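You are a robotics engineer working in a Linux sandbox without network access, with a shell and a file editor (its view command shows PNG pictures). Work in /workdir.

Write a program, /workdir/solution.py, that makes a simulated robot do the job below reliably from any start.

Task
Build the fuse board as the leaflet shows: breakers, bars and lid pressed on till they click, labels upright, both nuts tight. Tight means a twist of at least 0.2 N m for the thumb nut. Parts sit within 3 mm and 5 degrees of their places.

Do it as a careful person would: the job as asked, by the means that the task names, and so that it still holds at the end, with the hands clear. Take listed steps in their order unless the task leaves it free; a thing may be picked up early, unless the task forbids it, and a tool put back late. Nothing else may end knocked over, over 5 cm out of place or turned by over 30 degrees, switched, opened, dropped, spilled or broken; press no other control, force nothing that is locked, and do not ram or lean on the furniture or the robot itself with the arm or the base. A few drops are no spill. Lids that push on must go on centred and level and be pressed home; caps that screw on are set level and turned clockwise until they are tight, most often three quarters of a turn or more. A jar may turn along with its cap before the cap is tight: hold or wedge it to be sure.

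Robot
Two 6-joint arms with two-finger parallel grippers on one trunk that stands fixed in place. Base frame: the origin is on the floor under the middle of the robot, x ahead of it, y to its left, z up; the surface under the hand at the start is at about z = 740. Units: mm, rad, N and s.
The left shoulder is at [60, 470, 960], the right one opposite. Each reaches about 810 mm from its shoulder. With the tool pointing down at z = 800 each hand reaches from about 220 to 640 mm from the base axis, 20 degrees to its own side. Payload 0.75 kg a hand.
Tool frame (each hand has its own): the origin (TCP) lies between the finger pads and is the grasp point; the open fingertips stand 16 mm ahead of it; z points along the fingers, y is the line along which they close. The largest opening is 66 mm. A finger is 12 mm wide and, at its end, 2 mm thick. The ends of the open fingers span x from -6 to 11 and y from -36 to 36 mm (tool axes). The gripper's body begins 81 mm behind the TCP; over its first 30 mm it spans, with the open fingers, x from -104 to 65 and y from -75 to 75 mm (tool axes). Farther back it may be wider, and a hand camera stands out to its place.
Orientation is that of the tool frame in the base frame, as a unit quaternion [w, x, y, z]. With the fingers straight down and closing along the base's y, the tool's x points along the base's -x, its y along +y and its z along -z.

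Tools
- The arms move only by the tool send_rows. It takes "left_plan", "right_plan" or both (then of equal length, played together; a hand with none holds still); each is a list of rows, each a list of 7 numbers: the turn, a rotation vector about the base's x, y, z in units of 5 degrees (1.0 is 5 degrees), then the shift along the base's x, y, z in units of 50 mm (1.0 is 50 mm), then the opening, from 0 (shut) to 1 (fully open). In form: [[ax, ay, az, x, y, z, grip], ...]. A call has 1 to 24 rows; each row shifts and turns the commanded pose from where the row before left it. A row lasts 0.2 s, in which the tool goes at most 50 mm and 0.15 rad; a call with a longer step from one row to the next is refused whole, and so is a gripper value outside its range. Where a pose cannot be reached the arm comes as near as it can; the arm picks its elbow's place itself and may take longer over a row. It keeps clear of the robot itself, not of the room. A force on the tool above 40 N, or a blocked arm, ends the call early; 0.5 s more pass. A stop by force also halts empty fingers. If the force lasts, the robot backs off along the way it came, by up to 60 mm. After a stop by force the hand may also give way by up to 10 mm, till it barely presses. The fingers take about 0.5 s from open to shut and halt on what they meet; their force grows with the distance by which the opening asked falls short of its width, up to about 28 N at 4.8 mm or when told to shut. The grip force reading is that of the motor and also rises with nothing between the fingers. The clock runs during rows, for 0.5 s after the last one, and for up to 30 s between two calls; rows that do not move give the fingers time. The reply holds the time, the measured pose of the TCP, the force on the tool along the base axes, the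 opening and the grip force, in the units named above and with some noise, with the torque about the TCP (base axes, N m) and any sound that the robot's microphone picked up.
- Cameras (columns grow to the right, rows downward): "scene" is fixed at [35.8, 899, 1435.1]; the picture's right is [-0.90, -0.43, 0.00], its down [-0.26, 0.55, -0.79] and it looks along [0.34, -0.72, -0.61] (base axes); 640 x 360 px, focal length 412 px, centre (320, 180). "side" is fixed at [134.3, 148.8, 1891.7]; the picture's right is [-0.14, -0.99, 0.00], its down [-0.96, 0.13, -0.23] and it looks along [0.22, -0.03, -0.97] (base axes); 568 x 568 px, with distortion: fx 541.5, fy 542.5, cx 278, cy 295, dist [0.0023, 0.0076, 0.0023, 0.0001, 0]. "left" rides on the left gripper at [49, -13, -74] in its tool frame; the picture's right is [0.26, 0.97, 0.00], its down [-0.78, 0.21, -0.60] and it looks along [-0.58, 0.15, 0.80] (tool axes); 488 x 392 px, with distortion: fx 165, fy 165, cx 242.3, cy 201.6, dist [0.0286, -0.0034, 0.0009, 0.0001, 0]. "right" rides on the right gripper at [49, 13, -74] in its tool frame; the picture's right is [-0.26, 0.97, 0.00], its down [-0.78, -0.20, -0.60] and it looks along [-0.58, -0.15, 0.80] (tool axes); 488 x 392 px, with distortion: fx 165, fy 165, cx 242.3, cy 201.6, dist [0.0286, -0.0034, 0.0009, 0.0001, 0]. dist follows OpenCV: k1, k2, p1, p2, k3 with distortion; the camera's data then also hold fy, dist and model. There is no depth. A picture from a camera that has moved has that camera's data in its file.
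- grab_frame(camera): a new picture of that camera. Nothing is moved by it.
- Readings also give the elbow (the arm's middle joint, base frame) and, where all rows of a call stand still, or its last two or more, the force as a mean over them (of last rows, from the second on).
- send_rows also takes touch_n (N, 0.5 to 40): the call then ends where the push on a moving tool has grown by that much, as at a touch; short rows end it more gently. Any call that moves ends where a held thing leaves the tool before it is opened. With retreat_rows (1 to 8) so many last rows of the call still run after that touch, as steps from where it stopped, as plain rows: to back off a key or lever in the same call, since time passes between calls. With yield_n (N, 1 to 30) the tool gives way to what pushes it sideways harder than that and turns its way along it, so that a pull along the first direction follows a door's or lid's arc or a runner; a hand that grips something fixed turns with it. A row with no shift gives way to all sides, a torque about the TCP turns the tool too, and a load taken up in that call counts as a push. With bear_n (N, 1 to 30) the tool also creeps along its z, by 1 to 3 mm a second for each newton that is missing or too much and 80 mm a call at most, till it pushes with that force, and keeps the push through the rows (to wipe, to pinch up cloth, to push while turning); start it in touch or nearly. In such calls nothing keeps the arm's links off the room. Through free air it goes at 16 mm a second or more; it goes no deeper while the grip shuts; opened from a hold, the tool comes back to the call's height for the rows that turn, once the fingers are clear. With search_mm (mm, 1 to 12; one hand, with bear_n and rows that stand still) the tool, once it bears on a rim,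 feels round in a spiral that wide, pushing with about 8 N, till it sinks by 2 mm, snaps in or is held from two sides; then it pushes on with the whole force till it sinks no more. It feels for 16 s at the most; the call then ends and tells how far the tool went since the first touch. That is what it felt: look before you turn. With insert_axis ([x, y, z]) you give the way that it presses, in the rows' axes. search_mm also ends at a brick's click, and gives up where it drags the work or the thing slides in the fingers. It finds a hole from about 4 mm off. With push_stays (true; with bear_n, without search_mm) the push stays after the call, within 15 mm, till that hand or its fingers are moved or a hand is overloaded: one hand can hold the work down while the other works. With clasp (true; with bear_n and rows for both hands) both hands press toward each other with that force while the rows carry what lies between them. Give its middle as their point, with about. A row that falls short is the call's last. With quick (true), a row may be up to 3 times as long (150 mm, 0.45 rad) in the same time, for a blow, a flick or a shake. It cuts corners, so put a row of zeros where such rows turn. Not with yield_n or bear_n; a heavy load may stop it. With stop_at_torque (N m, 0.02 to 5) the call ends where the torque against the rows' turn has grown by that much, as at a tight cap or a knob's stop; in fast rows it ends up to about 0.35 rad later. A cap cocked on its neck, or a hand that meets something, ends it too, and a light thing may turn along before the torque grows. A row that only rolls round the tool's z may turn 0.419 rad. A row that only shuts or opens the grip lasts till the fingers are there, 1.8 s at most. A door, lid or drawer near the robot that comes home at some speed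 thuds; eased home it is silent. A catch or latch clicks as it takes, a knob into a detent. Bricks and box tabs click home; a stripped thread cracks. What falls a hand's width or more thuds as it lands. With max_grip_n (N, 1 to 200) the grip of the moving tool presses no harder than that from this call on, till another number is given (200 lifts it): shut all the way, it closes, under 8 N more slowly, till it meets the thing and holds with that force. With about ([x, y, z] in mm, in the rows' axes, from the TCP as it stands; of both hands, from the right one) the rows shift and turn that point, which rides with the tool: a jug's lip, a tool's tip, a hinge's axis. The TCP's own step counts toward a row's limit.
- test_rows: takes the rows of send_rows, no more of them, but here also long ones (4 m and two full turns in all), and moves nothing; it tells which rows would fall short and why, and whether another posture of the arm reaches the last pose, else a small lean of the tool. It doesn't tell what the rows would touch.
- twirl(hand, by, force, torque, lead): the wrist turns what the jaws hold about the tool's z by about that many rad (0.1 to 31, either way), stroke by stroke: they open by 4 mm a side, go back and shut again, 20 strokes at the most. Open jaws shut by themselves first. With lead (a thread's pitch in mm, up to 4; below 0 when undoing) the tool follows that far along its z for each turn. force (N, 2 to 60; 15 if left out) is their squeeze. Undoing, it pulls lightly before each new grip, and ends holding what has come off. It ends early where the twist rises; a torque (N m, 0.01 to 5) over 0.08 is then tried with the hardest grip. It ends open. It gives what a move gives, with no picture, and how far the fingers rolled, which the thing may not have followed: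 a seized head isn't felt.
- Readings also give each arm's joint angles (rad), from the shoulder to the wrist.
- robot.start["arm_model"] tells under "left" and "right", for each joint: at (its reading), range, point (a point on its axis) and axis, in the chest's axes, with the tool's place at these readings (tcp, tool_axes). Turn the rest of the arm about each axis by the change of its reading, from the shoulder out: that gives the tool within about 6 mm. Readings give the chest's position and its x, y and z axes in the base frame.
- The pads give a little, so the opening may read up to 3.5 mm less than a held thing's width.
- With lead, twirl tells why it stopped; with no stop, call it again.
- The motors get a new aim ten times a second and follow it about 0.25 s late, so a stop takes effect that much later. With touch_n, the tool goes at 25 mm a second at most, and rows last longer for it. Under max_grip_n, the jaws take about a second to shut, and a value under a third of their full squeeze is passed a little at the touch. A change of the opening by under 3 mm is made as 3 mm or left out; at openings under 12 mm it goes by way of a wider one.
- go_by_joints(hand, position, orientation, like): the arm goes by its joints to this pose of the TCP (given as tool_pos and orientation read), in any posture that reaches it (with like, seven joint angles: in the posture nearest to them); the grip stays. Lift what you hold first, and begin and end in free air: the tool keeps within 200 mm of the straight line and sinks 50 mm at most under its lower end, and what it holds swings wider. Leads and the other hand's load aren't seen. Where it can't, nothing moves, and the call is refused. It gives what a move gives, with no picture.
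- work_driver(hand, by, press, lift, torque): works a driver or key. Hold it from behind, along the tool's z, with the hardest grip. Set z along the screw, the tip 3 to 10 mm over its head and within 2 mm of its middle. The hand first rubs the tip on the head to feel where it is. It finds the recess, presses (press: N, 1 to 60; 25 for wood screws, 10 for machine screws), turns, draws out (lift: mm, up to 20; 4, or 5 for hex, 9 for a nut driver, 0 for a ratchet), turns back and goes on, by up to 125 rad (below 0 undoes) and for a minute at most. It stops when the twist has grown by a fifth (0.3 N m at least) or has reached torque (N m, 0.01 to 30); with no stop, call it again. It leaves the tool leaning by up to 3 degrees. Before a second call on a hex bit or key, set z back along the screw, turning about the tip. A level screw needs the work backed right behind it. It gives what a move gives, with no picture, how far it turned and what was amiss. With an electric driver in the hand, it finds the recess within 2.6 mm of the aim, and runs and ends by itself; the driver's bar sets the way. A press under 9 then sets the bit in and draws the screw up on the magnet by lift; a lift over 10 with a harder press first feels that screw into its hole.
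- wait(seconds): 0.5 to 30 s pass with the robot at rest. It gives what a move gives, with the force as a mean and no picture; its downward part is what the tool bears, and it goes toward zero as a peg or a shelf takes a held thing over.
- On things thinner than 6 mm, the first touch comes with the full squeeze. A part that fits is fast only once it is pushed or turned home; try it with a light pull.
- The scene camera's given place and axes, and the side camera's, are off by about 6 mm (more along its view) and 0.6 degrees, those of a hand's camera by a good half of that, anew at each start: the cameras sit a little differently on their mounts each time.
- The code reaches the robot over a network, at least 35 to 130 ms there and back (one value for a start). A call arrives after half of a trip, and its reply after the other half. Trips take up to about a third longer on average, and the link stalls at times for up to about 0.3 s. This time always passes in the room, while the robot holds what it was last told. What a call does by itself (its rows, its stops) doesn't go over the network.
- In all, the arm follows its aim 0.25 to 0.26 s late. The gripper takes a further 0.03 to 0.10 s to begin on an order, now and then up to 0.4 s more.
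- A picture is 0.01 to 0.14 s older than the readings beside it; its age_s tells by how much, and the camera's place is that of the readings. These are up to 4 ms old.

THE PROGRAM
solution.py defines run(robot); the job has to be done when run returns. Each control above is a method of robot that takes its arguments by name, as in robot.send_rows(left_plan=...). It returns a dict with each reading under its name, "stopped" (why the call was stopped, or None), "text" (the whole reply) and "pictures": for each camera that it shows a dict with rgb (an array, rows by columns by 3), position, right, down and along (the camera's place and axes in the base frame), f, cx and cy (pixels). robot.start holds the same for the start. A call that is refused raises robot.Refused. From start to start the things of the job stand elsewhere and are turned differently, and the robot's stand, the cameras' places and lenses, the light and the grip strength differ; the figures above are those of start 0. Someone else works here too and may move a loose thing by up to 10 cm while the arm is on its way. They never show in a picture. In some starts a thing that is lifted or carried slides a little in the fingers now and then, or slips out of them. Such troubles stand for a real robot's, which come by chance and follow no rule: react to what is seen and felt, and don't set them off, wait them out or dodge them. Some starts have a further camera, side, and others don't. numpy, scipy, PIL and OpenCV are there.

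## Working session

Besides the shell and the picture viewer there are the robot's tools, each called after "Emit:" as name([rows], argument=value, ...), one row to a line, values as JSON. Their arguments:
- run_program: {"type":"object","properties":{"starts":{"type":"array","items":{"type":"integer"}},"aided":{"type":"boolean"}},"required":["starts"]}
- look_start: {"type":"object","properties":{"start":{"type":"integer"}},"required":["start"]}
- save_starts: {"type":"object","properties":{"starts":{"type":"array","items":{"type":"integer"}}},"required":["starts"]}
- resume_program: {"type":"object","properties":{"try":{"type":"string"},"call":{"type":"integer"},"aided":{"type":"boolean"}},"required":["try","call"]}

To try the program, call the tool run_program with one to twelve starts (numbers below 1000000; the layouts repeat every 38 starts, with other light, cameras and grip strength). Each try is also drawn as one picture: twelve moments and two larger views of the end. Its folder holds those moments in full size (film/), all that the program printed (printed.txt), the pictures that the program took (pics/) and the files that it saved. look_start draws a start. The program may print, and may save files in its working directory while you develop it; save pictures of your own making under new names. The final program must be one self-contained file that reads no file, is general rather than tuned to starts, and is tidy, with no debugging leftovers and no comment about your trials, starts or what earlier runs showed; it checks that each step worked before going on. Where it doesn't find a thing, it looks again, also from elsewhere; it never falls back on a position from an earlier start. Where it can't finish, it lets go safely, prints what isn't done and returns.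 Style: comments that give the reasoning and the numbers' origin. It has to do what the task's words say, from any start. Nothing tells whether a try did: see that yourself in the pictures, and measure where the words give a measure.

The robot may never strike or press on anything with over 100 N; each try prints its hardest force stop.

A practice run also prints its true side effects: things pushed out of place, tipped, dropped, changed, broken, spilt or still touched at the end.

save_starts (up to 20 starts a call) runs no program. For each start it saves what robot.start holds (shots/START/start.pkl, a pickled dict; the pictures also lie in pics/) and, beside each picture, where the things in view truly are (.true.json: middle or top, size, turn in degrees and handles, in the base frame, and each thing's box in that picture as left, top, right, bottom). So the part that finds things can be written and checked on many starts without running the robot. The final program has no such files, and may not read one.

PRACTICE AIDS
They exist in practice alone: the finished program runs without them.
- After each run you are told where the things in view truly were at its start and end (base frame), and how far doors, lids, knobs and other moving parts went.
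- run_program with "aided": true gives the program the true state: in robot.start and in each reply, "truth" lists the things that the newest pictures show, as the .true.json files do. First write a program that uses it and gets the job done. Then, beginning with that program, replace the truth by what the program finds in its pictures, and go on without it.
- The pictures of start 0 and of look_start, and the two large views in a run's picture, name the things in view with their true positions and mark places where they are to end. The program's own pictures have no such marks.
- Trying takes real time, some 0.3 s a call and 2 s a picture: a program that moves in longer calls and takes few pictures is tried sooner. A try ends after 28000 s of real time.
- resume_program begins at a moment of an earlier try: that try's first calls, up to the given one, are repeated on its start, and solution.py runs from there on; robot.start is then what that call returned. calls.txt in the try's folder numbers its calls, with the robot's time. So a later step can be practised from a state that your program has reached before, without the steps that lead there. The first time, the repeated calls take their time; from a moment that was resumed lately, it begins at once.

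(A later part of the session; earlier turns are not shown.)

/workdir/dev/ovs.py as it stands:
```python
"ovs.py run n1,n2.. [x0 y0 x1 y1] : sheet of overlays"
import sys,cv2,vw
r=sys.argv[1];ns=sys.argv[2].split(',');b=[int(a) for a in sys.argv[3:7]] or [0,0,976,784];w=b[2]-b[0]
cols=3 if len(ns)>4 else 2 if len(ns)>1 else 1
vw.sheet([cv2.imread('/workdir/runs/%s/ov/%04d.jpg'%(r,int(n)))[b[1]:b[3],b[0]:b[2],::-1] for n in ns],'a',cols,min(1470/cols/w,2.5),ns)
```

```bash
cd /workdir; cat src/47_find.py
```

```text
# ---------------------------------------------------------------- finding the parts

# How far a paint's hue strays, as a share of its brightness. Metals mirror their surroundings.
STRAY = np.array([{'mat': .02, 'smoke': .03, 'wood': .04, 'white': .03, 'grey': .03, 'steel': .04, 'brass': .09,
                   'copper': .09}.get(name, .06) for name in PAINT], np.float32)
# The least and most brightness of a face that looks up and of one that doesn't, as shares of its paint's.
SHADES = np.log([[{'brass': (.4, 1.7), 'copper': (.55, 1.5), 'mat': (.55, 1.2), 'smoke': (.8, 1.15),
                   'black': (.4, 1.7)}.get(name, (.68, 1.3)) for name in PAINT],
                 [{'brass': (.3, 1.3), 'smoke': (.65, 1.05), 'black': (.25, 1.2)}.get(name, (.3, .95))
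                  for name in PAINT]]).astype(np.float32)
# The ways in which a part can rest on the flat, as turns from upright.
UPRIGHT, ON_SIDE, ON_BACK = [np.eye(3)], [rot(X * np.pi / 2), rot(X * -np.pi / 2)], [rot(X * np.pi)]
ON_END = [rot(Y * np.pi / 2), rot(Y * -np.pi / 2)]
RESTS = {'grommet': UPRIGHT + ON_END[:1], 'neutral': UPRIGHT + ON_END[:1], 'earth': UPRIGHT + ON_END[:1],
         'sleeve': UPRIGHT + ON_SIDE[:1], 'nut': UPRIGHT, 'cover': UPRIGHT, 'lid': UPRIGHT,
         'comb': UPRIGHT + ON_END[1:] + [rot(Y * 54 * DEG)], **{kind: UPRIGHT + ON_SIDE for kind in MODULES}}
# And those that a part only comes to by a fall.
MISHAPS = {'grommet': ON_SIDE[:1], 'neutral': ON_SIDE[:1] + ON_BACK, 'earth': ON_SIDE[:1] + ON_BACK, 'sleeve': [],
           'nut': ON_SIDE[:1], 'cover': [], 'lid': ON_END[:1], 'comb': ON_BACK, **{kind: ON_END for kind in MODULES}}
# The paint by which each kind is first picked out.
TELLTALE = {'grommet': 'black', 'neutral': 'blue', 'earth': 'green', 'sleeve': 'black', 'nut': 'brass',
            'comb': 'copper', 'cover': 'white', 'lid': 'smoke', **{k: sort[1] for k, sort in MODULES.items()}}
# Poses that look much like a part's true one: a module turned about, the comb off by a tooth, the lid off along.
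HALF_TURN = pose(rot(Z * np.pi))
LOOK_ALIKES = {'comb': [pose(p=Y * y) for y in (-18, 18)], 'lid': [pose(p=Y * y) for y in (-10, 10)],
               **{kind: [HALF_TURN] for kind in MODULES if kind != 'blank'}}
# The large and plain come first, so that a small part isn't seen in a piece or a shadow of another.
TIERS = (['cover'], ['main', 'trip', 'orange', 'blue', 'green'], ['blank'], ['comb', 'neutral', 'earth'], ['nut'],
         ['grommet', 'sleeve'], ['lid'])
# A gain or loss in likelihood below this may come from a sliver at the edge of a picture.
CLEAR_GAIN = 100
# The doubt about a part that rests on level ground.
RESTING = spreads((3, 3, 0.3), (0.5, 0.5, 5))


def is_there(part, agreement, least):
    """Whether at least that share of a part's edges was found. Those of the clear lid are faint."""
    shown, matched = agreement
    return matched >= (2 * least - 0.7 if part.kind == 'lid' else least) * (shown + 5)


class Relief:
    """The height of the table and of some things on it, on a grid of 1 mm that reaches from trunk to leaflet."""

    def __init__(self, things):
        self.corner = np.array([-440, -640])
        self.map = np.full((760, 1320), MAT[2][0], np.float32)
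        pieces = [place(thing.T, corners) for thing in things
                  for corners, solid in zip(thing.shape.corners, thing.shape.solid) if solid]
        for corners in sorted(pieces, key=lambda corners: corners[:, 2].max()):
            outline = cv2.convexHull(((corners[:, :2] - self.corner)[:, ::-1] * 16).astype(np.int32))
            cv2.fillConvexPoly(self.map, outline, corners[:, 2].max(), cv2.LINE_4, 4)

    def cells(self, points):
        return tuple(np.clip(points[..., k] - self.corner[k] + 0.5, 0, self.map.shape[k] - 1).astype(np.int32)
                     for k in (0, 1))

    def under(self, points):
        return self.map[self.cells(points)]

    def footing(self, shape, poses):
        """Points on a shape and the ground under them, 2 mm inward: a part may lie right beside a step."""
        points = place(poses, shape.skin)
        return points, self.under(points + 2 * unit((place(poses, shape.middle)[..., None, :] - points) * (1, 1, 0)))

    def level(self, shape, poses):
        return np.ptp(self.footing(shape, poses)[1], axis=-1) < 1

    def settle(self, shape, rests, poses):
        """Poses let down till the shape touches. On level ground it also falls into the nearest way of resting."""
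        ups = np.array(rests)[:, 2]
        up = np.einsum('kij,kj->ki', poses[:, :3, :3], ups[(poses[:, 2, :3] @ ups.T).argmax(1)])
        turn = unit(np.cross(up, Z)) * (np.arccos(np.clip(up[:, 2], -1, 1)) * self.level(shape, poses))[:, None]
        poses = nudged(poses @ pose(p=shape.middle), np.c_[0 * turn, turn]) @ pose(p=-shape.middle)
        points, ground = self.footing(shape, poses)
        return shifted(poses, Z * (ground - points[..., 2]).max(-1)[:, None])


def pixel_worth(depth):
    """A close view tells more than a far one, but far less than its many pixels would have it."""
    return np.minimum(depth / 250, 1) ** 1.5


class Evidence:
    """For every second pixel of a view: the log likelihood of each paint, on a face that looks up or not."""

    def __init__(self, view):
        self.view, self.layers = view, {}
        grid = np.stack(np.meshgrid(np.arange(0, view.width, 2), np.arange(0, view.height, 2)), -1)
        self.columns, self.slopes = grid.shape[1], view.slopes(grid)
        self.pixels = view.image[::2, ::2].reshape(-1, 3)
        self.burnt = (view.raw[::2, ::2].max(2) > 245).ravel()
        self.likely = np.stack([self.likelihood(paint, k) for k, paint in enumerate(RGB)], 1)
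        # What lies beyond the known things may have any colour, and so may a nut's side, which mirrors the ground.
        self.likely[:, [COLOUR['none'], COLOUR['mirror']]] = -1
        self.bare = self.likely[:, COLOUR['smoke']].copy()
        # The lid lets half of the light through.
        self.over_wood = self.likelihood(RGB[COLOUR['smoke']] + (RGB[COLOUR['wood']] - RGB[COLOUR['mat']]) / 2,
                                         COLOUR['smoke'])

    def likelihood(self, paint, k):
        along, bright = self.pixels @ unit(paint), norm(self.pixels, axis=1)
        stray = (STRAY[k] + 0.1 * self.burnt).astype(np.float32)
        hue = (bright ** 2 - along ** 2) / (2.5 + stray * bright) ** 2
        shade = np.log((along + 1) / norm(paint))
        low, high = SHADES[:, k, :1], SHADES[:, k, 1:]
        beyond = (np.maximum(low - shade, 0) + np.maximum(shade - high, 0)) / 0.15
        # A paint that strays further claims each colour less. A few pixels fit nothing: glints, print, edges.
        return np.log(np.exp(-0.5 * (hue + beyond ** 2)) * (0.04 / stray) + 0.04)

    def layer(self, thing, T):
        """The pixels that a thing covers at a pose in the camera's frame, with its depth and paint at each."""
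        depth, who, colour, normal = trace([(thing, T)], self.slopes)
        hit = np.flatnonzero(who == 0)
        return hit, depth[hit], colour[hit] + len(RGB) * (normal[hit] @ self.view.T[2, :3] < 0.7)

    def explain(self, things):
        """Notes the depth of the known things and how well their paints fit, pixel by pixel."""
        count = len(self.slopes)
        self.depth, paint = np.full(count, np.inf, np.float32), np.zeros(count, int)
        for thing, T in self.view.cast_of(things):
            if thing not in self.layers or np.abs(self.layers[thing][0] - T).max() > 0.002:
                self.layers[thing] = T, *self.layer(thing, T)
            _, hit, depth, paints = self.layers[thing]
            nearer = depth < self.depth[hit]
            self.depth[hit[nearer]], paint[hit[nearer]] = depth[nearer], paints[nearer]
            if thing.kind == 'table':
                self.likely[:, COLOUR['smoke']] = np.where(paint == COLOUR['wood'], self.over_wood, self.bare)
        self.fits = self.likely.reshape(-1, count)[paint, np.arange(count)]

    def judge(self, thing):
        """How much better the picture is explained with a part than without, and the area that it shows; then
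        both for its telltale paint alone."""
        hit, depth, paints = self.layer(thing, inv(self.view.T) @ thing.T)
        worth = 4 * pixel_worth(depth) * (depth < self.depth[hit] + 1)
        better = worth * (self.likely.reshape(-1, len(self.fits))[paints, hit] - self.fits[hit])
        telling = paints % len(RGB) == COLOUR[TELLTALE[thing.kind]]
        return better.sum(), worth.sum(), better @ telling, worth @ telling

    def weigh(self, shape, poses):
        """The same for a shape at many poses, roughly: from the spots on its faces."""
        T = (inv(self.view.T) @ poses).astype(np.float32)
        gain, shown = np.zeros((2, len(T)))
        middle = place(T, shape.middle)
        reach = shape.radius * self.view.f[0] / np.maximum(middle[:, 2], 1)
        some = np.flatnonzero((middle[:, 2] > 10) & self.view.shows(self.view.pixels(middle), -1.5 * reach))
        T, turns = T[some], T[some, :3, :3].swapaxes(1, 2)
        spots = shape.spots.astype(np.float32) @ turns + T[:, None, :3, 3]
        slant = -dot(shape.facing.astype(np.float32) @ turns, spots)
        which, spot = np.nonzero((slant > 0) & (spots[..., 2] > 10))
        spots, slant = spots[which, spot], slant[which, spot]
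        pixels = self.view.pixels(spots)
        inside = self.view.shows(pixels, 1.5)
        u, v = (pixels / 2 + 0.5).astype(int).T * inside
        index = v * self.columns + u
        area = (shape.areas[spot] * slant * self.view.f[0] ** 2 / spots[:, 2] ** 3
                * (inside & (spots[:, 2] < self.depth[index] + 3)))
        aside = (poses[some, 2, :3] @ shape.facing.T)[which, spot] < 0.7
        better = self.likely[aside.astype(int), shape.tints[spot], index] - self.fits[index]
        worth = area * pixel_worth(spots[:, 2])
        gain[some], shown[some] = np.bincount(which, worth * better, len(T)), np.bincount(which, worth, len(T))
        return gain, shown

    def seeds(self, colour, count):
        """Rays through pixels that this paint fits better than the known things do, and where they meet those."""
        better = self.likely[:, COLOUR[colour]].max(0) - self.fits
        better = cv2.erode(better.reshape(-1, self.columns), np.ones((2, 2))).ravel()
        some = np.flatnonzero((better > 1) & np.isfinite(self.depth) & (self.depth > 95))
        some = dice.permutation(some)[:count]
        rays = np.c_[self.slopes[some], np.ones(len(some))] @ self.view.T[:3, :3].T
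        return rays, self.view.T[2, 3] + rays[:, 2] * self.depth[some]


class Search:
    """Seeks parts in some views by their paint, among the things that are known."""

    def __init__(self, scene, evidence, fallen=False):
        self.scene, self.evidence, self.relief = scene, evidence, Relief(scene.built)
        self.rests = {kind: RESTS[kind] + MISHAPS[kind] * fallen for kind in RESTS}

    def explain(self, things):
        for e in self.evidence:
            e.explain(things)

    def weigh(self, kind, poses):
        return sum(np.array(e.weigh(SHAPES[kind], poses)) for e in self.evidence)

    def judge(self, thing):
        return sum(np.array(e.judge(thing)) for e in self.evidence)

    def trials(self, kind, count):
        """Resting poses that put a spot of the kind's telltale paint on a pixel of that paint."""
        shape, poses = SHAPES[kind], [np.zeros((0, 4, 4))]
        marks = shape.spots[shape.tints == COLOUR[TELLTALE[kind]]]
        for e in self.evidence:
            rays, grounds = e.seeds(TELLTALE[kind], count)
            if not len(rays):
                continue
            rays, grounds = (np.repeat(a, min(count // len(a), 30), 0) for a in (rays, grounds))
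            R = spin(2, dice.uniform(0, 7, len(rays))) @ dice.choice(self.rests[kind], len(rays))
            T = pose(R, Z * (np.clip(grounds, -8, 80) - (R @ shape.hull.T)[:, 2].min(1))[:, None])
            mark, eye = place(T, dice.choice(marks, len(rays))[:, None])[:, 0], e.view.T[:3, 3]
            poses.append(shifted(T, eye + rays * ((mark[:, 2] - eye[2]) / rays[:, 2])[:, None] - mark))
        poses = np.vstack(poses)
        x, y, _ = place(poses, shape.middle).T
        return poses[(x > TABLE[0][0] - 10) & (x < 170) & (y > TABLE[1][0]) & (y < TABLE[1][1])]

    def polish(self, kind, poses):
        """The resting pose near the given ones that explains the pictures best."""
        shape, rests = SHAPES[kind], self.rests[kind]
        centre, back = pose(p=shape.middle), pose(p=-shape.middle)

        def settle(middles):
            return self.relief.settle(shape, rests, middles @ back) @ centre

        def score(middles):
            # Of two poses that fit alike, the one that tips less is the likelier.
            gain, shown = self.weigh(kind, middles @ back)
            return gain - 0.15 * shown * np.arccos(np.clip(middles[:, 2, :3] @ np.array(rests)[:, 2].T, -1, 1)).min(1)

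        tip, step = min(10, 300 / shape.radius), 3 + shape.radius / 15
        middles = climb(score, settle(poses @ centre), spreads((step, step, 0), (tip, tip, 14)), 3, 10, 14, settle)
        return climb(score, middles[:30], spreads((2.5, 2.5, 0), (tip, tip, 5)), 4, 5, 20, settle)[0] @ back

    def offers(self, kind, places):
        """Poses for a part of this kind at so many likely places."""
        shape, found = SHAPES[kind], []
        poses = self.trials(kind, 2000 // (len(self.evidence) + 1) + 400)
        if len(poses):
            poses = poses[np.argsort(-self.weigh(kind, poses)[0])]
        for _ in range(places):
            if not len(poses):
                break
            near = norm(place(poses - poses[0], shape.middle), axis=1) < max(0.55 * shape.radius, 24)
            # Each way of resting is tried by itself, or the first to fit well would crowd out a better one.
            rest = (poses[:, 2, :3] @ np.array(self.rests[kind])[:, 2].T).argmax(1)
            found += [Thing(kind, self.polish(kind, poses[near & (rest == k)][:40])) for k in np.unique(rest[near])]
            poses = poses[~near]
        return found

    def mark(self, thing):
        """How good a find is, or zero if it is none. A clean fit counts for more than a wide one."""
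        gain, shown, telling, painted = self.judge(thing)
        if gain < max(0.5 * shown, CLEAR_GAIN) or telling < 0.3 * painted or self.overlaps(thing.shape, thing.T):
            return 0
        return gain * np.sqrt(gain / shown)

    def overlaps(self, shape, T):
        """Whether a shape at T would reach deep into another thing."""
        core = place(T, shape.middle + 0.6 * (shape.spots - shape.middle))
        return any((thing.shape.outside(place(inv(thing.T), core)) < 0).mean() > 0.15 for thing in self.scene.things)

    def likeliest(self, part):
        """A part's pose, or a look-alike of it if that fits the paints better; the edges fit both."""
        poses = [part.T] + [part.T @ slip for slip in LOOK_ALIKES.get(part.kind, [])]
        return max(poses, key=lambda T: self.judge(Thing(part.kind, T))[0])

    def take(self, part, T, least):
        """Puts a part at a pose found by its paint and makes that exact by its edges, if those are there."""
        belief, level = self.scene.belief, self.relief.level(part.shape, T)
        part.local, part.parent = T, self.scene.bench
        for _ in range(3):
            belief.admit(part, RESTING if level else spreads(3, 8))
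            edges = belief.fit([e.view for e in self.evidence], self.scene.things, [part], 8, 4)
            T, part.local = part.local, self.likeliest(part)
            if np.allclose(T, part.local):
                break
        belief.loosen(part, spreads((1, 1, 0.2), (0.3, 0.3, 2)) if level else spreads(2, 3))
        if not is_there(part, sum(e.agreement(part) for e in edges), least):
            part.local = None
        return part.local is not None

    def find(self, parts, bars=(0.6, 0.52, 0.4)):
        """Places those of the lost parts that the pictures show."""
        # A true find mostly shows over 0.6 of its edges, a false one under 0.5. Less is put up with at last.
        for kinds, least in itertools.product(TIERS, bars):
            waiting = [part for part in parts if part.kind in kinds and part.local is None]
            if not waiting:
                continue
            self.explain(self.scene.things)
            offers = []
            for kind in sorted({part.kind for part in waiting}):
                offers += self.offers(kind, 1 + sum(TELLTALE[part.kind] == TELLTALE[kind] for part in waiting))
            for mark, offer in sorted(((self.mark(o), o) for o in offers), key=lambda entry: -entry[0]):
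                part = next((part for part in waiting if part.kind == offer.kind and part.local is None), None)
                if part and mark and self.mark(offer) > 0.5 * mark and self.take(part, offer.T, least):
                    self.explain(self.scene.things)
```

```bash
cd /workdir; cat dev/zoom.py; ./py dev/ovs.py 013_start3 93,96,110,145,150,170 290 200 690 520
```

```text
"zoom.py run:n:cx:cy:half[:raw] ... (coordinates in raw pixels)"
import sys,cv2,pickle,vw,numpy as np
ims=[];C={}
for a in sys.argv[1:]:
    r,n,x,y,h,*raw=a.split(':');n,x,y,h=map(int,(n,x,y,h))
    if raw:
        if r not in C: C[r]={e[0]:e[4].get('pic') for e in pickle.load(open(f'/workdir/runs/{r}/log.pkl','rb'))}
        im=cv2.resize(cv2.imdecode(C[r][n]['rgb'],1),None,fx=2,fy=2,interpolation=cv2.INTER_CUBIC)
    else: im=cv2.imread('/workdir/runs/%s/ov/%04d.jpg'%(r,n))[...,::-1]
    im=np.pad(im,((600,600),(600,600),(0,0)))[600+2*y-int(1.6*h):600+2*y+int(1.6*h),600+2*x-2*h:600+2*x+2*h]
    ims.append(cv2.resize(np.ascontiguousarray(im),(480,384),interpolation=cv2.INTER_AREA if h>120 else cv2.INTER_CUBIC))
vw.sheet(ims,'a',3,1,[a.split(':')[1] for a in sys.argv[1:]])
```

View /workdir/v/a.png

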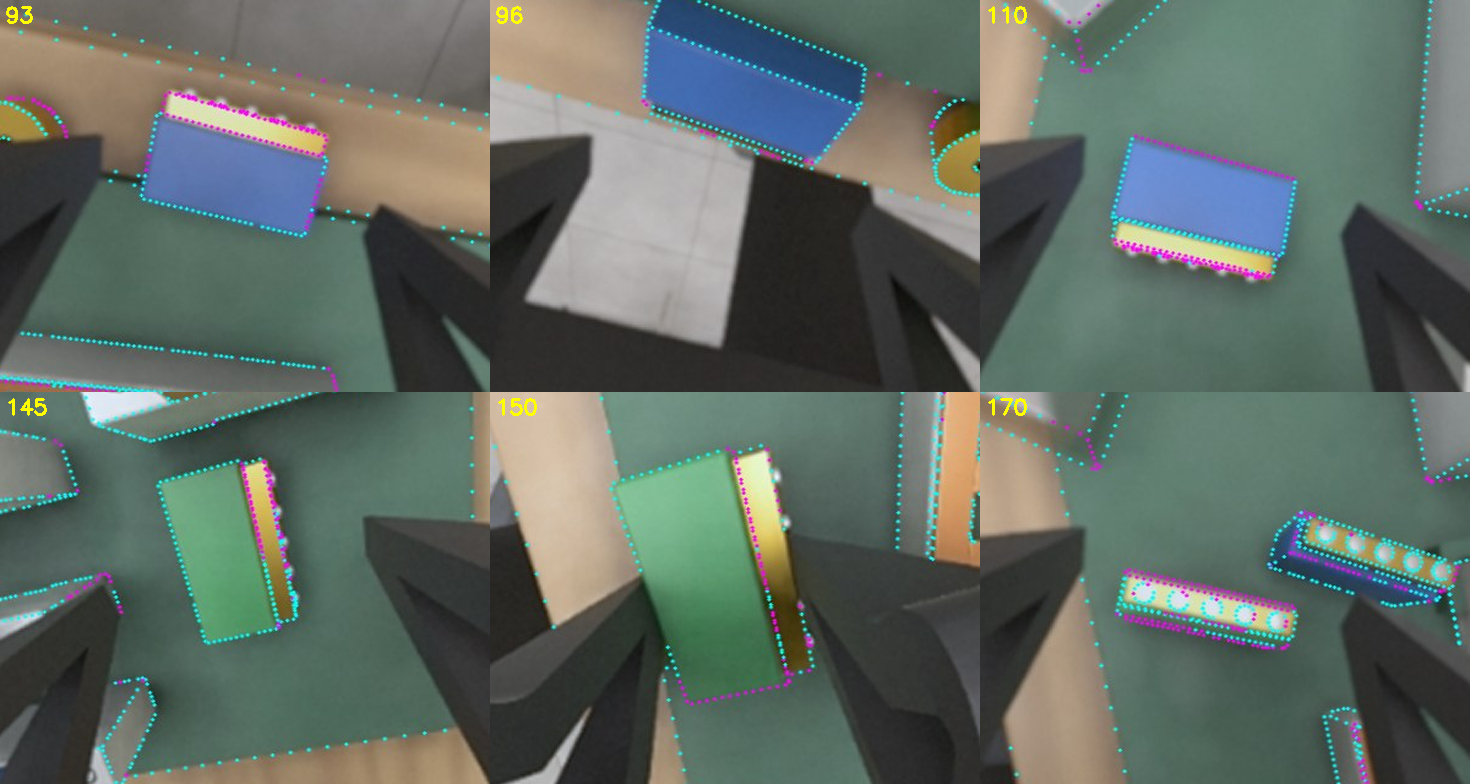

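```bash
cd /workdir; grep "==" runs/013_start3/out.txt | tr '\n' ';' | sed 's/wall [0-9]* wait [0-9]*//g'; echo; sed -n '/== cover/,$p' runs/013_start3/out.txt | grep -v "take.*False" | cut -c1-170 | head -150
```

```text
  20 == grommet t 31  pics 8;  38 == grommet t 81  pics 12;  61 == grommet t 114  pics 17;  91 == neutral t 167  pics 23; 130 == earth t 275  pics 33; 195 == main t 436  pics 51; 230 == trip t 503  pics 57; 254 == orange t 536  pics 61; 292 == blue t 610  pics 67; 332 == blue t 690  pics 73; 369 == green t 762  pics 79; 392 == green t 798  pics 83; 456 == blank t 896  pics 97; 485 == comb t 941  pics 102; 515 == sleeve t 994  pics 109; 549 == sleeve t 1068  pics 115; 571 == cover t 1111  pics 120; 596 == nut t 1152  pics 126; 728 == nut t 1465  pics 146;    t=time.time();r=f(**kw);s.wait_s+=time.time()-t;s.n+=1;s.t=r.get('t',s.t);s.pics+=name=='grab_frame';
 571 == cover t 1111 wall 1537 wait 1316 pics 120
 571  pick cover left cost 9 at [ -0.6 315.1  24.3] tilt 0 w 8 pad [54.8  0.  43. ] lean 8 > 8 to [-0.2  1.3 29.9] True
 574    look l fixed 0.75 hand [-0.2  0.4 -0.8] cover 219/264 moved [0. 0. 0.][-0. -0. -0.] 
 575     line err [ 0.1 -0.5  0.7] 
 576     line err [-0.7  1.2 -0.2] 
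 577     holds 9.4 32.4
 580    look l fixed 0.60 hand [-0.5 -0.7  0.9] cover 130/171 moved [-0.4 -0.6  0.7][-0.   0.  -0.2]  part [-1.  -1.3 43.3][ 0.2  0.4 -0.5]
 580     hold [-0.4 -0.1  0.1][-0.2 -0.   0. ] 
 581     line err [-1.1  1.6 -4.3]  part [-1.4  1.6 18.2][ 0.1  0.5 -0.1]
 582    look l fixed 0.66 hand [0. 0. 0.] cover 127/176 moved [0.  0.1 0. ][-0.  -0.1  0. ]  part [-1.4  1.7 18.3][ 0.1  0.4 -0. ]
 582     hold [-0.1  0.   0. ][0.1 0.  0. ] 
 583     line err [ 1.5 -0.4 -1.2]  part [ 1.6 -0.5 16.9][ 0.2 -0.1 -0.2]
 584     line err [ 0.7 -1.1  0.6]  part [ 0.7 -0.8 16.6][0.  0.1 0.3]
 585     line err [ 1.2 -0.7  7. ]  part [ 1.3 -0.9 10.2][-0.4 -0.2  0. ]
 586     line err [ 1.8 -1.4 -3.5]  part [ 1.5 -0.7 19.4][-0.1  0.1  0.3]
 587    look l fixed 0.64 hand [-0.1 -0.2  0.5] cover 137/182 moved [-0.  -1.1  0.7][-1.4 -0.3  0. ]  part [ 1.3 -1.6 20.1][-1.5 -0.1  0.4]
 587     hold [ 0.5 -0.   0.1][ 0.1  1.3 -0.1] 
 588     line err [-1.   0.6 -2.9]  part [-1.3  1.2 14.9][ 0.3  0.2 -0.1]
 589     line err [-0.3 -0.4 -1. ]  part [-0.5  0.6 15. ][0.1 0.  0.4]
 590     line err [ 0.1  1.  -0.7]  part [-0.2  1.3  2. ][-0.1  0.3 -0.2]
 591     press 5 F [-3.7, 2.3, 9.4] z 81.2  part [-0.2  1.3  1. ][ 0.   0.2 -0.2]
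 592    look l fixed 0.63 hand [-0.3 -0.1 -0.5] cover 126/166 moved [-0.3 -0.2 -0.6][ 0.1 -0.1 -0. ]  part [-0.4  1.2  0.4][ 0.1  0.1 -0.2]
 592     hold [0.  0.1 0.2][ 0.2 -0.1  0.1] 
 595     line err [ 0.7 -1.4 -0.6] 
 595   inserted False
 596    look l fixed 0.69 hand [0.3 0.5 0.4] cover 147/181 moved [0.1 0.  0.6][-0.1 -0.2  0. ] 
 596   lies_in True [-0.4  1.1  0.9][ 0.  -0.  -0.2]
 596 == nut t 1152 wall 1594 wait 1370 pics 126
 596  pick nut left cost 9 at [-241.2  -42.4    2.5] tilt 10 w 25 pad [ 0.   0.  10.5] lean 8 > 15 to [  0.2 123.1  69.2] True
 598    look l fixed 0.49 hand [-0.   0.2  0.1] nut 46/98 moved [-0.  -0.3  0. ][-0.  -0.   0.2] 
 598     take nut True [-241.8  -42.5    2.8] 35/84 gain 666/377 [ 0.   0.7 -4. ][ 5.5 -1.3  5.4]
 598 !! nut: the nut is not where it was
 598   recover
 598  pick nut left cost 13 at [-241.8  -42.5    2.8] tilt 61 w 25 pad [ 0.   0.  10.5] lean 15 > 68 to [  0.2 123.2  69.2] True
 600    look l fixed 0.56 hand [-0.4  0.1  0.1] nut 29/85 moved [ 0.2  2.1 -0.8][2.3 0.5 5.8] 
 600 !! nut: the nut is not where it was
 600   recover
 600   seek
 602    look l fixed 0.68 hand [1.  0.6 0.2]  
 604    look l fixed 0.76 hand [-0.1 -0.9  0.4]  
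 604     take nut True [-21.2  50.   89.7] 12/15 gain 203/192 [-1.   0.3  0.2][ 1.  -0.6 -0.3]
 604  pick nut left cost 10 at [-21.2  50.   89.7] tilt 37 w 25 pad [0.  0.  5.5] lean 7 > 30 to [  0.6 123.2  69.3] True
 607    look l fixed 0.64 hand [ 0.3  0.4 -1.7] nut 12/100 moved [-2.5 -1.   1.1][2.6 0.1 5.7] 
 607 !! nut: the nut is not where it was
 607   recover
 607   seek
 610    look l fixed 0.62 hand [-0.6 -0.2  0.4]  
 613    look l fixed 0.65 hand [ 0.6 -0.1  0.4]  
 613     take nut True [-237.9  -40.3    5.2] 19/25 gain 214/152 [ 0.8  0.6 -1. ][-0.   3.2  2.6]
 613  pick nut left cost 9 at [-237.9  -40.3    5.2] tilt 11 w 25 pad [ 0.   0.  10.5] lean 4 > 7 to [  0.4 123.1  69.3] True
 616    look l fixed 0.60 hand [-0.9 -0.1 -0.1] nut 45/107 moved [-4.5 -1.9 -0. ][-1.4 -0.8  5.2] 
 616     take nut True [-31.9  29.5  76. ] 9/12 gain 180/191 [ 0.5 -2.8 -3. ][ 6.3  4.4 -1.8]
 616 !! nut: the nut is not where it was
 616   recover
 616  pick nut left cost 9 at [-31.9  29.5  76. ] tilt 13 w 25 pad [ 0.   0.  10.5] lean 2 > 15 to [  0.5 123.1  69.3] True
 618    look l fixed 0.48 hand [-0.   0.3 -0.4] nut 14/83 moved [ 1.5 -0.2 -0.3][-6.3  3.8 -6.9] 
 618 !! nut: the nut is not where it was
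 618   recover
 618   seek
 620    look l fixed 0.62 hand [-0.   0.4  0.3]  
 622    look l fixed 0.70 hand [ 0.7 -0.5  0.4]  
 622     take nut True [-237.6  -40.5    6.7] 24/34 gain 397/280 [-0.8  0.7 -0.9][ 5.2 -1.   1.5]
 622  pick nut left cost 10 at [-237.6  -40.5    6.7] tilt 9 w 25 pad [ 0.   0.  10.5] lean 6 > 15 to [  0.4 123.1  69.3] True
 625    look l fixed 0.67 hand [-0.   0.6 -0.1] nut 51/76 moved [-2.7 -1.  -2.4][-3.4 -2.6  0.1] 
 626     line err [ 0.6 -2.2  2.9] 
 627     line err [ 0.3 -0.   1.7] 
 628     holds 24.4 33.1
 630    look l fixed 0.62 hand [ 0.2 -0.  -0.5] nut 42/78 moved [-0.2 -0.3 -2.2][0.1 0.4 0.1]  part [-0.   0.3 32.2][0.2 0.5 0.1]
 630     hold [ 0.2 -0.2  1.7][ 0.3 -0.  -0.2] refused [-4.1  0.7  8.5][-2.  -6.3 -1.4]
 631     line err [0.3 0.2 0.5]  part [ 0.3  0.2 21.1][0.2 0.7 0. ]
 632    look l fixed 0.65 hand [ 0.1  0.  -0.3] nut 48/79 moved [-0.  -0.3 -0.7][-0.1  0.5  0.1]  part [ 0.2 -0.1 20.3][0.  1.2 0.2]
 632     hold [-0.2 -0.   0.5][ 0.4 -0.3 -0.2] 
 633     line err [ 0.3 -0.2 -0.3]  part [ 0.5 -0.2 15.3][0.  1.2 0.4]
 634     line err [0.5 1.1 7.7]  part [0.7 1.1 8.3][-0.1  1.   0.3]
 635     press 5 F [8.3, -1.5, 14.1] z 94.7  part [0.5 1.  8.3][-0.3  1.   0.3]
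 638     line err [ 0.  -0.9 -2.3] 
 638   inserted False
 639    look l fixed 0.66 hand [-0.1  0.2  0.5] nut 65/94 moved [-0.4 -2.3 -1.9][-3.2 -0.3  1.3] 
 639   lies_in True [ 0.  -1.4  6.4][-3.5  0.7  1.6]
 639   screw
 642    look l fixed 0.67 hand [-0.9 -0.9 -0.3] nut 81/103 moved [-0.2  0.2  0.8][ 0.2 -0.   0. ] 
 643     line err [1.3 0.3 0.8] 
 647     twist True 240 deg lean 8 err [-2.1 -0.4 -0.7] M [ 0.1 -0.4  0.1] 25.0
 654     twist True 240 deg lean 8 err [-1.4 -0.4 -1.7] M [3.  2.2 0.3] 25.0
 661     twist True 240 deg lean 8 err [-2.3 -0.6 -1.8] M [3.2 3.8 0.5] 25.0
 663     line err [-0.5  0.3 -1.2] 
 666    look l fixed 0.67 hand [-0.1 -0.3 -0.2] nut 83/104 moved [-0.2  0.1  0.1][ 0.2 -0.   0.1] 
 667     line err [-0.5  0.4  0.5] 
 671     twist True 240 deg lean 8 err [-2.  -0.5 -1. ] M [3.8 3.4 0.6] 25.0
 678     twist True 240 deg lean 8 err [-2.5 -0.5 -1.7] M [-1.6 -1.9 -0.2] 25.0
 685     twist True 240 deg lean 8 err [-2.9 -0.6 -1.5] M [2.9 4.  1. ] 25.0
 687     line err [-0.8  0.6  0.7] 
 690    look l fixed 0.68 hand [ 0.1  0.1 -0. ] nut 77/104 moved [-0.2  0.1  0.1][ 0. -0.  0.] 
 691     line err [0.5 0.  0.9] 
 695     twist True 240 deg lean 8 err [-1.8 -0.5 -0.5] M [-1.2 -2.2  0.2] 25.0
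 702     twist True 240 deg lean 8 err [-3.1 -0.5 -1.7] M [-1.2 -1.6  0. ] 25.0
 709     twist True 240 deg lean 8 err [-2.  -0.5 -1.5] M [-0.7 -1.   0.3] 25.0
 711     line err [-1.   0.3 -0. ] 
 714    look l fixed 0.68 hand [ 0.2 -0.1  0.2] nut 79/102 moved [ 0.2  0.1 -0.3][ 0.1 -0.  -0.1] 
 715     line err [ 2.  -0.   1.9] 
 717    >> ['stopped in row 7 (left hand): the torque grew by the amount asked; the commanded pose is now the measured one']
 717     twist False 240 deg lean 8 err [8.6 0.  0.7] M [ 0.9  3.9 -1.9] 24.4
 719     line err [ 3.3 -1.9 13.2] 
 720     line err [ 2.6 -1.3 13.7] 
 723    look l fixed 0.67 hand [-0.3  0.4  0. ] nut 74/102 moved [ 0.4 -0.2 -0.2][ 0.  -0.1 -0. ] 
 724     line err [-0.2  0.7  2.3] 
 726    >> ['stopped in row 3 (left hand): the torque grew by the amount asked; the commanded pose is now the measured one']
 726     twist False 240 deg lean 8 err [6.3 3.2 1.6] M [ 1.2  3.5 -2.6] 24.6
 728     line err [ 3.8 -1.  13.6] 
 728 == nut t 1465 wall 2125 wait 1882 pics 146
 728  pick nut right cost 9 at [-159.4 -249.4    9.1] tilt 1 w 25 pad [ 0.   0.  10.5] lean 22 > 22 to [  -0.  -120.8   69.3] True
 729     line err [ 3.4 -1.4 13.2] 
 733    look r fixed 0.61 hand [ 1.1  0.3 -0.1] nut 86/101 moved [-0.1  0.1  0. ][0.  0.  0.5] 
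 734     line err [-2.2 -1.2 -2.1] 
 735     line err [1.8 0.2 0. ] 
 736     holds 24.8 32.8
 739    look r fixed 0.65 hand [-0.2  0.7 -0.4] nut 39/84 moved [-0.5  0.5  0.6][ 0.   0.1 -0. ]  part [-0.2  0.5 33.7][-0.4 -0.  -0.3]
 739     hold [ 0.   0.1 -1. ][ 0.  -0.1  0.1] refused [ 2.3  0.5 -3.8][-0.4  4.2  2. ]
 740     line err [ 0.2 -0.1 -1.2]  part [ 0.2 -0.1 19.4][-0.7  0.1 -0.7]
 741    look r fixed 0.66 hand [-0.1 -0.   0.3] nut 37/84 moved [ 0.1 -0.   1.1][ 0.1 -0.4  0. ]  part [ 0.4 -0.1 20.5][-0.6 -0.3 -0.7]
 741     hold [ 0.4  0.1 -0.6][-0.   0.3  0. ] refused [ 1.8  0.3 -2.2][-0.1  4.1  0.7]
 742     line err [-0.5  0.3 -3.1]  part [-0.5  0.4 12.5][-0.8 -0.2 -0.7]
 743     line err [0.9 0.8 7.7]  part [1.  0.9 8.4][-0.6 -1.1 -0.7]
 744     press 5 F [9.4, 12.7, 13.5] z 87.4  part [1.  0.9 8.4][-0.9 -1.4 -0.8]
 747     line err [-0.2 -0.  -1.6] 
 747   inserted False
 748    look r fixed 0.68 hand [-0.5 -0.1 -0.1] nut 34/98 moved [ 1.6 -1.4  3.6][0.9 0.8 0.1] 
 748 !! nut: the nut is not to be seen at its seat
 748   recover
 748   seek
 751    look r fixed 0.59 hand [-1.2 -0.   0.4]  
 753    look r fixed 0.73 hand [ 1.  -0.5 -0.2]  
 753     take nut True [  -0.3 -120.8   78.1] 100/138 gain 958/657 [-0.2  1.  -3. ][  1.5 -21.1   6.7]
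 753  pick nut left cost 11 at [  -0.3 -120.8   78.1] tilt 4 w 25 pad [ 0.   0.  10.5] lean 35 > 37 to [  -0.3 -121.1   69.3] True
 757    look l fixed 0.74 hand [-0.4 -0.   1.2] nut 14/92 moved [-0.8  0.   0.1][-0.2 -0.   1.5] 
 757 !! nut: the nut is not where it was
 757   recover
 757   seek
 760    look l fixed 0.63 hand [ 0.7  0.6 -0.2]  
 763    look l fixed 0.75 hand [-0.1 -0.1  0.1]  
 763     take nut True [   0.4 -122.5   77.8] 79/141 gain 1082/690 [ 2.9 -0.7 -3.3][17.3 -1.5  3.8]
 763  pick nut right cost 10 at [   0.4 -122.5   77.8] tilt 17 w 25 pad [ 0.   0.  10.5] lean 21 > 30 to [  -0.2 -121.2   69.3] True
 767    look r fixed 0.70 hand [-0.2  1.   0.2] nut 77/101 moved [0.1 1.7 5.6][ 1.9 -1.1  0.2] 
 768     line err [ 0.2 -0.2 -3.1] 
 769     line err [-0.2 -1.6 -1.9] 
 770     line err [ 0.4 -0.8 -2.7] 
 771     holds 26.2 32.9
 773    look r fixed 0.54 hand [-0.1 -0.8  0.6] nut 19/81 moved [0.3 0.3 0.2][-0.1  0.4  0.1]  part [ 0.2  1.7 34.2][-0.2 -0.1  0.3]
 773     hold [0.8 0.5 0.9][ 0.3 -0.1  0.1] refused [3.4 1.3 0.7][ 1.3 16.6 -1.5]
 774     line err [ 1.3  3.7 11.5]  part [ 1.4  3.9 32.4][ 1.4 -0.6 -0.1]
```

```bash
cd /workdir; grep "==" runs/013_start19/out.txt | tr '\n' ';' | sed 's/wall [0-9]* wait [0-9]*//g'; echo; sed -n '/== earth/,/== main/p' runs/013_start19/out.txt | grep -v "take.*False" | cut -c1-170 | head -90
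```

```text
  20 == grommet t 33  pics 8;  46 == grommet t 96  pics 14;  65 == grommet t 128  pics 18;  93 == neutral t 169  pics 24; 123 == earth t 223  pics 29; 244 == main t 481  pics 53; 292 == trip t 568  pics 61; 328 == orange t 627  pics 67; 369 == blue t 710  pics 73; 408 == blue t 786  pics 79; 475 == green t 901  pics 90; 524 == green t 991  pics 98; 561 == blank t 1050  pics 104; 718 == comb t 1311  pics 133; 775 == sleeve t 1414  pics 147; 823 == sleeve t 1517  pics 155; 865 == cover t 1611  pics 165; 887 == nut t 1646  pics 171;    t=time.time();r=f(**kw);s.wait_s+=time.time()-t;s.n+=1;s.t=r.get('t',s.t);s.pics+=name=='grab_frame';
 123 == earth t 223 wall 376 wait 296 pics 29
 123  pick earth right cost 29 at [-196.9 -315.3    7.4] tilt 90 w 55 pad [-2.5  0.  22. ] lean 23 > 23 to [-167.6 -275.9    7. ] False
 126    look r fixed 0.66 hand [1.9 2.8 1.1] earth 78/167 moved [-0.3 -0.  -0.2][-0.2  0.1 -0.7] 
 126     take earth True [-197.1 -315.4    7.1] 80/167 gain 2525/1128 [ 0.1  0.  -0.2][-0.1  0.1 -0. ]
 127     line err [-0.7 -0.1  0. ] 
 128     line err [ 0.5 -0.2  2.1] 
 129     line err [ 0.3  0.5 -0. ] 
 130     holds 54.7 32.5
 130   put
 133    look r fixed 0.62 hand [0.7 2.8 0.3] earth 77/169 moved [ 1.   3.3 -2.9][4.1 0.8 1.4] 
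 133     hold [-0.9  0.2  2.7][ 0.8  3.9 -0.8] refused [ 1.6 -0.2 -1.2][-1.2 13.8 -2.3]
 134     line err [-0.9 -0.3  1. ] 
 137     line err [ 0.5 -1.   1.7] 
 137  pick earth left cost 19 at [-171.1 -259.9    7. ] tilt 90 w 57 pad [-2.5  0.  22. ] lean 45 > 46 to [ 63.8 -47.7   7. ] True
 140    look l fixed 0.66 hand [-0.6 -2.3  1.5] earth 98/190 moved [-0.2 -0.2 -0.1][0.5 0.1 0.2] 
 141     line err [-1.1  0.6 -1.7] 
 142     line err [ 0.5  1.2 -0.5] 
 143     holds 55.9 32.8
 146    look l fixed 0.54 hand [-0.1  1.  -1.5] earth 95/161 moved [-0.5  0.6 -1.2][ 0.   1.2 -0.6]  part [-1.2  1.2 31.6][ 0.   1.3 -0.6]
 146     hold [-0.1 -0.5 -0.3][0.5 1.1 0.1] refused [-0.2 -0.7  0.1][0.1 1.6 0.1]
 147     line err [ 0.7  1.1 -0.5]  part [ 0.7  1.1 18.3][-0.1  0.1  0. ]
 148    look l fixed 0.54 hand [-0.  -0.2 -0.1] earth 77/151 moved [ 0.3 -0.2 -0.1][-0.1 -1.1 -0. ]  part [ 1.   0.8 18.2][-0.3 -1.  -0. ]
 148     hold [-0.1 -0.   0.1][ 0.2 -1.1  0. ] refused [ 0.4  0.4 -0.3][4.2 1.5 2.2]
 149     line err [-1.   1.7 -3.1]  part [-1.3  1.8 10.7][ 0.1 -1.  -0.3]
 150     line err [-0.3  0.5 -2. ]  part [-0.6  0.5  9.8][ 0.2 -0.9 -0.6]
 151     line err [ 1.1 -0.6  3. ]  part [ 1.2 -0.6  2. ][ 0.1 -0.3  0.1]
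 152     press 12 F [6.3, -6.7, 10.4] z 35.9  part [ 1.  -0.4  1.4][ 0.2 -0.6  0.4]
 153     press 20 F [22.4, -19.8, 11.5] z 35.5  part [0.3 0.1 0.9][ 0.4 -0.8  0.1]
 154     press 27 F [-0.2, 2.6, 14.8] z 35.7  part [-1.8  0.9  1.1][ 0.8 -0.3  0.3]
 155     press 33 F [21.8, -17.3, 14.0] z 35.5  part [-1.8  1.   0.9][ 0.9 -0.3  0.3]
 156    >> ['stopped in row 3 (left hand): the force on the tool passed its limit at 40 N (the readings are from after the stop); the commanded']
 157     line err [ 5.3 -5.4 13.1]  part [  2.2  -3.2 105.3][ 0.3 -1.3  0.3]
 160    look l fixed 0.52 hand [ 1.7 -1.3  0.3] earth 92/164 moved [ 2.3 -1.4  0.2][-0.9 -0.3 -0.3]  part [ 1.7 -0.1 28.4][-0.7  0.2 -0.5]
 160     hold [-0.3 -0.   0.4][ 0.6 -0.  -0.5] refused [-0.5  0.1  0.8][ 1.4  1.  -0.5]
 161     line err [ 2.2 -0.1 -1. ]  part [ 2.3  0.2 17.8][-0.7  0.2 -0.3]
 162    look l fixed 0.48 hand [0.  0.4 0. ] earth 78/171 moved [0.3 0.4 0. ][-0.1 -0.3  0.2]  part [ 2.8  0.4 17.8][-0.8 -0.1 -0.1]
 162     hold [-0.2 -0.   0.2][ 0.  -0.4 -0.1] refused [-0.3 -0.5  0.7][-2.8 -0.5 -1.8]
 163     line err [ 2.  -1.8  4.1]  part [ 2.1 -1.6 18. ][-1.1 -0.9  0.2]
 164     line err [ 0.6  0.7 -2. ]  part [0.5 0.7 9.8][ 0.2  0.  -0.1]
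 165     line err [ 1.4 -0.4  3.3]  part [ 1.5 -0.5  2.3][ 0.1 -0.1  0.4]
 166     press 12 F [2.5, -1.3, 11.1] z 36.0  part [ 1.2 -0.5  1.3][ 0.3 -0.6  0.4]
 167     press 20 F [19.7, -18.3, 12.3] z 36.0  part [0.4 0.5 1.3][ 0.5 -0.6  0.5]
 168     press 27 F [26.8, -23.7, 13.6] z 35.9  part [-0.2  0.5  1.2][ 0.7 -0.6  0.4]
 169    look l fixed 0.51 hand [0.3 0.1 0.5] earth 68/147 moved [0.4 0.  0.3][-0.3  1.4 -0.1]  part [0.2 0.5 1.5][0.4 0.8 0.2]
 169     hold [-0.  -0.   0.2][ 0.1  1.5 -0.2] refused [ 3.6  0.2 -5.3][ 0.7  5.6 -0.2]
 172     line err [-0.5  0.2 -4.5] 
 172   inserted False
 173    look l fixed 0.60 hand [-0.2 -0.2 -0.5] earth 93/184 moved [ 0.7  0.2 -2.8][ 0.1 -0.3 -0.3] 
 173     take earth True [ 65.4 -46.5  21.8] 95/183 gain 2137/1306 [ 0.8  0.2 -0.4][ 0.8 -0.6  1.1]
 175    look l fixed 0.52 hand [-0.3  0.4 -0.3] earth 79/161 moved [-5.2  1.   3.1][ 3.9 -0.2  4.1] 
 175   lies_in True [-2.9  1.9  4.2][ 4.9 -0.4  5.5]
 175   thumb
 177    look l fixed 0.54 hand [-0.2 -1.2  0.7] earth 43/94 moved [-0.3  0.1 -0.2][-0.1  1.5  0.2] 
 178     line err [-0.2  0.3 -0.1] 
 179     press 12 F [-6.2, 4.7, 12.6] z 52.3 
 180     press 20 F [13.4, -11.3, 18.9] z 51.6 
 181    >> ['stopped in row 4 (left hand): the force on the tool passed its limit at 40 N (the readings are from after the stop); the commanded']
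 182     line err [ 4.7 -4.9 12.5] 
 183    look l fixed 0.55 hand [-0.1 -0.3 -0.2] earth 78/113 moved [ 1.   0.5 -2.9][-0.7  5.5 -3.1] 
 184     line err [ 5.  -4.8 16.5] 
 187    look l fixed 0.50 hand [ 0.5  0.7 -0.5] earth 72/156 moved [-0.1  0.   0.2][0.2 0.  0. ] 
 187   lies_in False [-1.7  2.1  1.2][4.7 6.6 2.4]
 187  pick earth left cost 35 at [ 60.8 -45.   22. ] tilt 8 w 60 pad [ 0.  0. 22.] lean 40 > 47 to [-162.9  200.3    0. ] False
 190    look l fixed 0.71 hand [ 0.3 -0.2  1.1] earth 147/200 moved [ 0.8 -0.6  0.2][-0.1 -0.7 -1.9] 
 191     line err [ 1.3 -1.2  1.6] 
 192     line err [ 2.3 -1.7  2.8] 
 193     line err [-0.4  1.1 -2.9] 
 194     holds 55.9 32.9
 194   put
 196    look l fixed 0.57 hand [ 0.7 -0.1  0.4] earth 169/248 moved [0.6 0.9 2.5][ 3.4 -4.4  0.9] 
 196     hold [ 1.7 -0.3 -1.3][-2.1  4.7 -1.6] 
 197     line err [ 1.7 -0.7  3.7] 
 200     line err [0.8 0.1 4. ] 
 200  pick earth left cost 16 at [-160.7  199.5   16.7] tilt 0 w 57 pad [ 2.5  0.  22. ] lean 38 > 38 to [ 62.5 -47.1   7. ] True
 203    look l fixed 0.58 hand [-1.1 -0.7 -0.3] earth 101/239 moved [ 1.3 -0.5  0. ][-0.1 -0.1 -1. ] 
 203     take earth True [-159.4  198.8   16.7] 115/250 gain 354/509 [-0.  -0.2 -0. ][-0.5  0.  -0. ]
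 204     line err [-0.1  0.9  0.4] 
 205     line err [ 0.2 -0.5  0.4] 
 206     holds 56.0 32.9
 210    look l fixed 0.65 hand [1.1 0.4 0.4] earth 135/237 moved [ 1.6 -0.3 -0.4][ 0.4  0.1 -0.4]  part [ 0.9 -1.  32. ][ 0.3  0.1 -0.2]
 210     hold [-0.2  0.6  1. ][ 0.1 -0.3  0.7] refused [0.1 1.2 2.8][-1.4  4.9  0.5]
 211     line err [ 0.2  0.2 -0. ]  part [ 0.2  0.2 18.8][ 0.4 -0.  -0.1]
 212    look l fixed 0.63 hand [0.1 0.1 0.2] earth 138/236 moved [ 0.1 -0.1 -0.1][0.  0.3 0.1]  part [ 0.3  0.1 18.7][ 0.5  0.3 -0. ]
 212     hold [-0.2  0.1  0.3][ 0.1 -0.3  0. ] refused [-0.3 -0.2 -1.5][ 2.3 -4.7  0.3]
 213     line err [-0.3  0.7 -2.1]  part [-0.3  0.5 11.6][ 0.6  0.5 -0. ]
 214     line err [1.1 0.1 2.3]  part [ 1.3 -0.   1.3][0.6 0.4 0.2]
 215     press 12 F [18.0, -17.3, 7.8] z 32.6  part [ 1.1  0.3 -0.7][0.7 0.2 0.4]
 216     press 20 F [1.5, 0.5, 10.8] z 32.7  part [ 0.1  0.5 -0.6][1.  0.3 0. ]
 217     press 27 F [10.5, -8.0, 12.3] z 32.8  part [-1.8  2.1 -0.6][1.8 0.7 0. ]
 218     press 33 F [-0.1, 1.9, 12.6] z 32.7  part [-4.2  3.5 -0.9][2.4 1.3 0.1]
```

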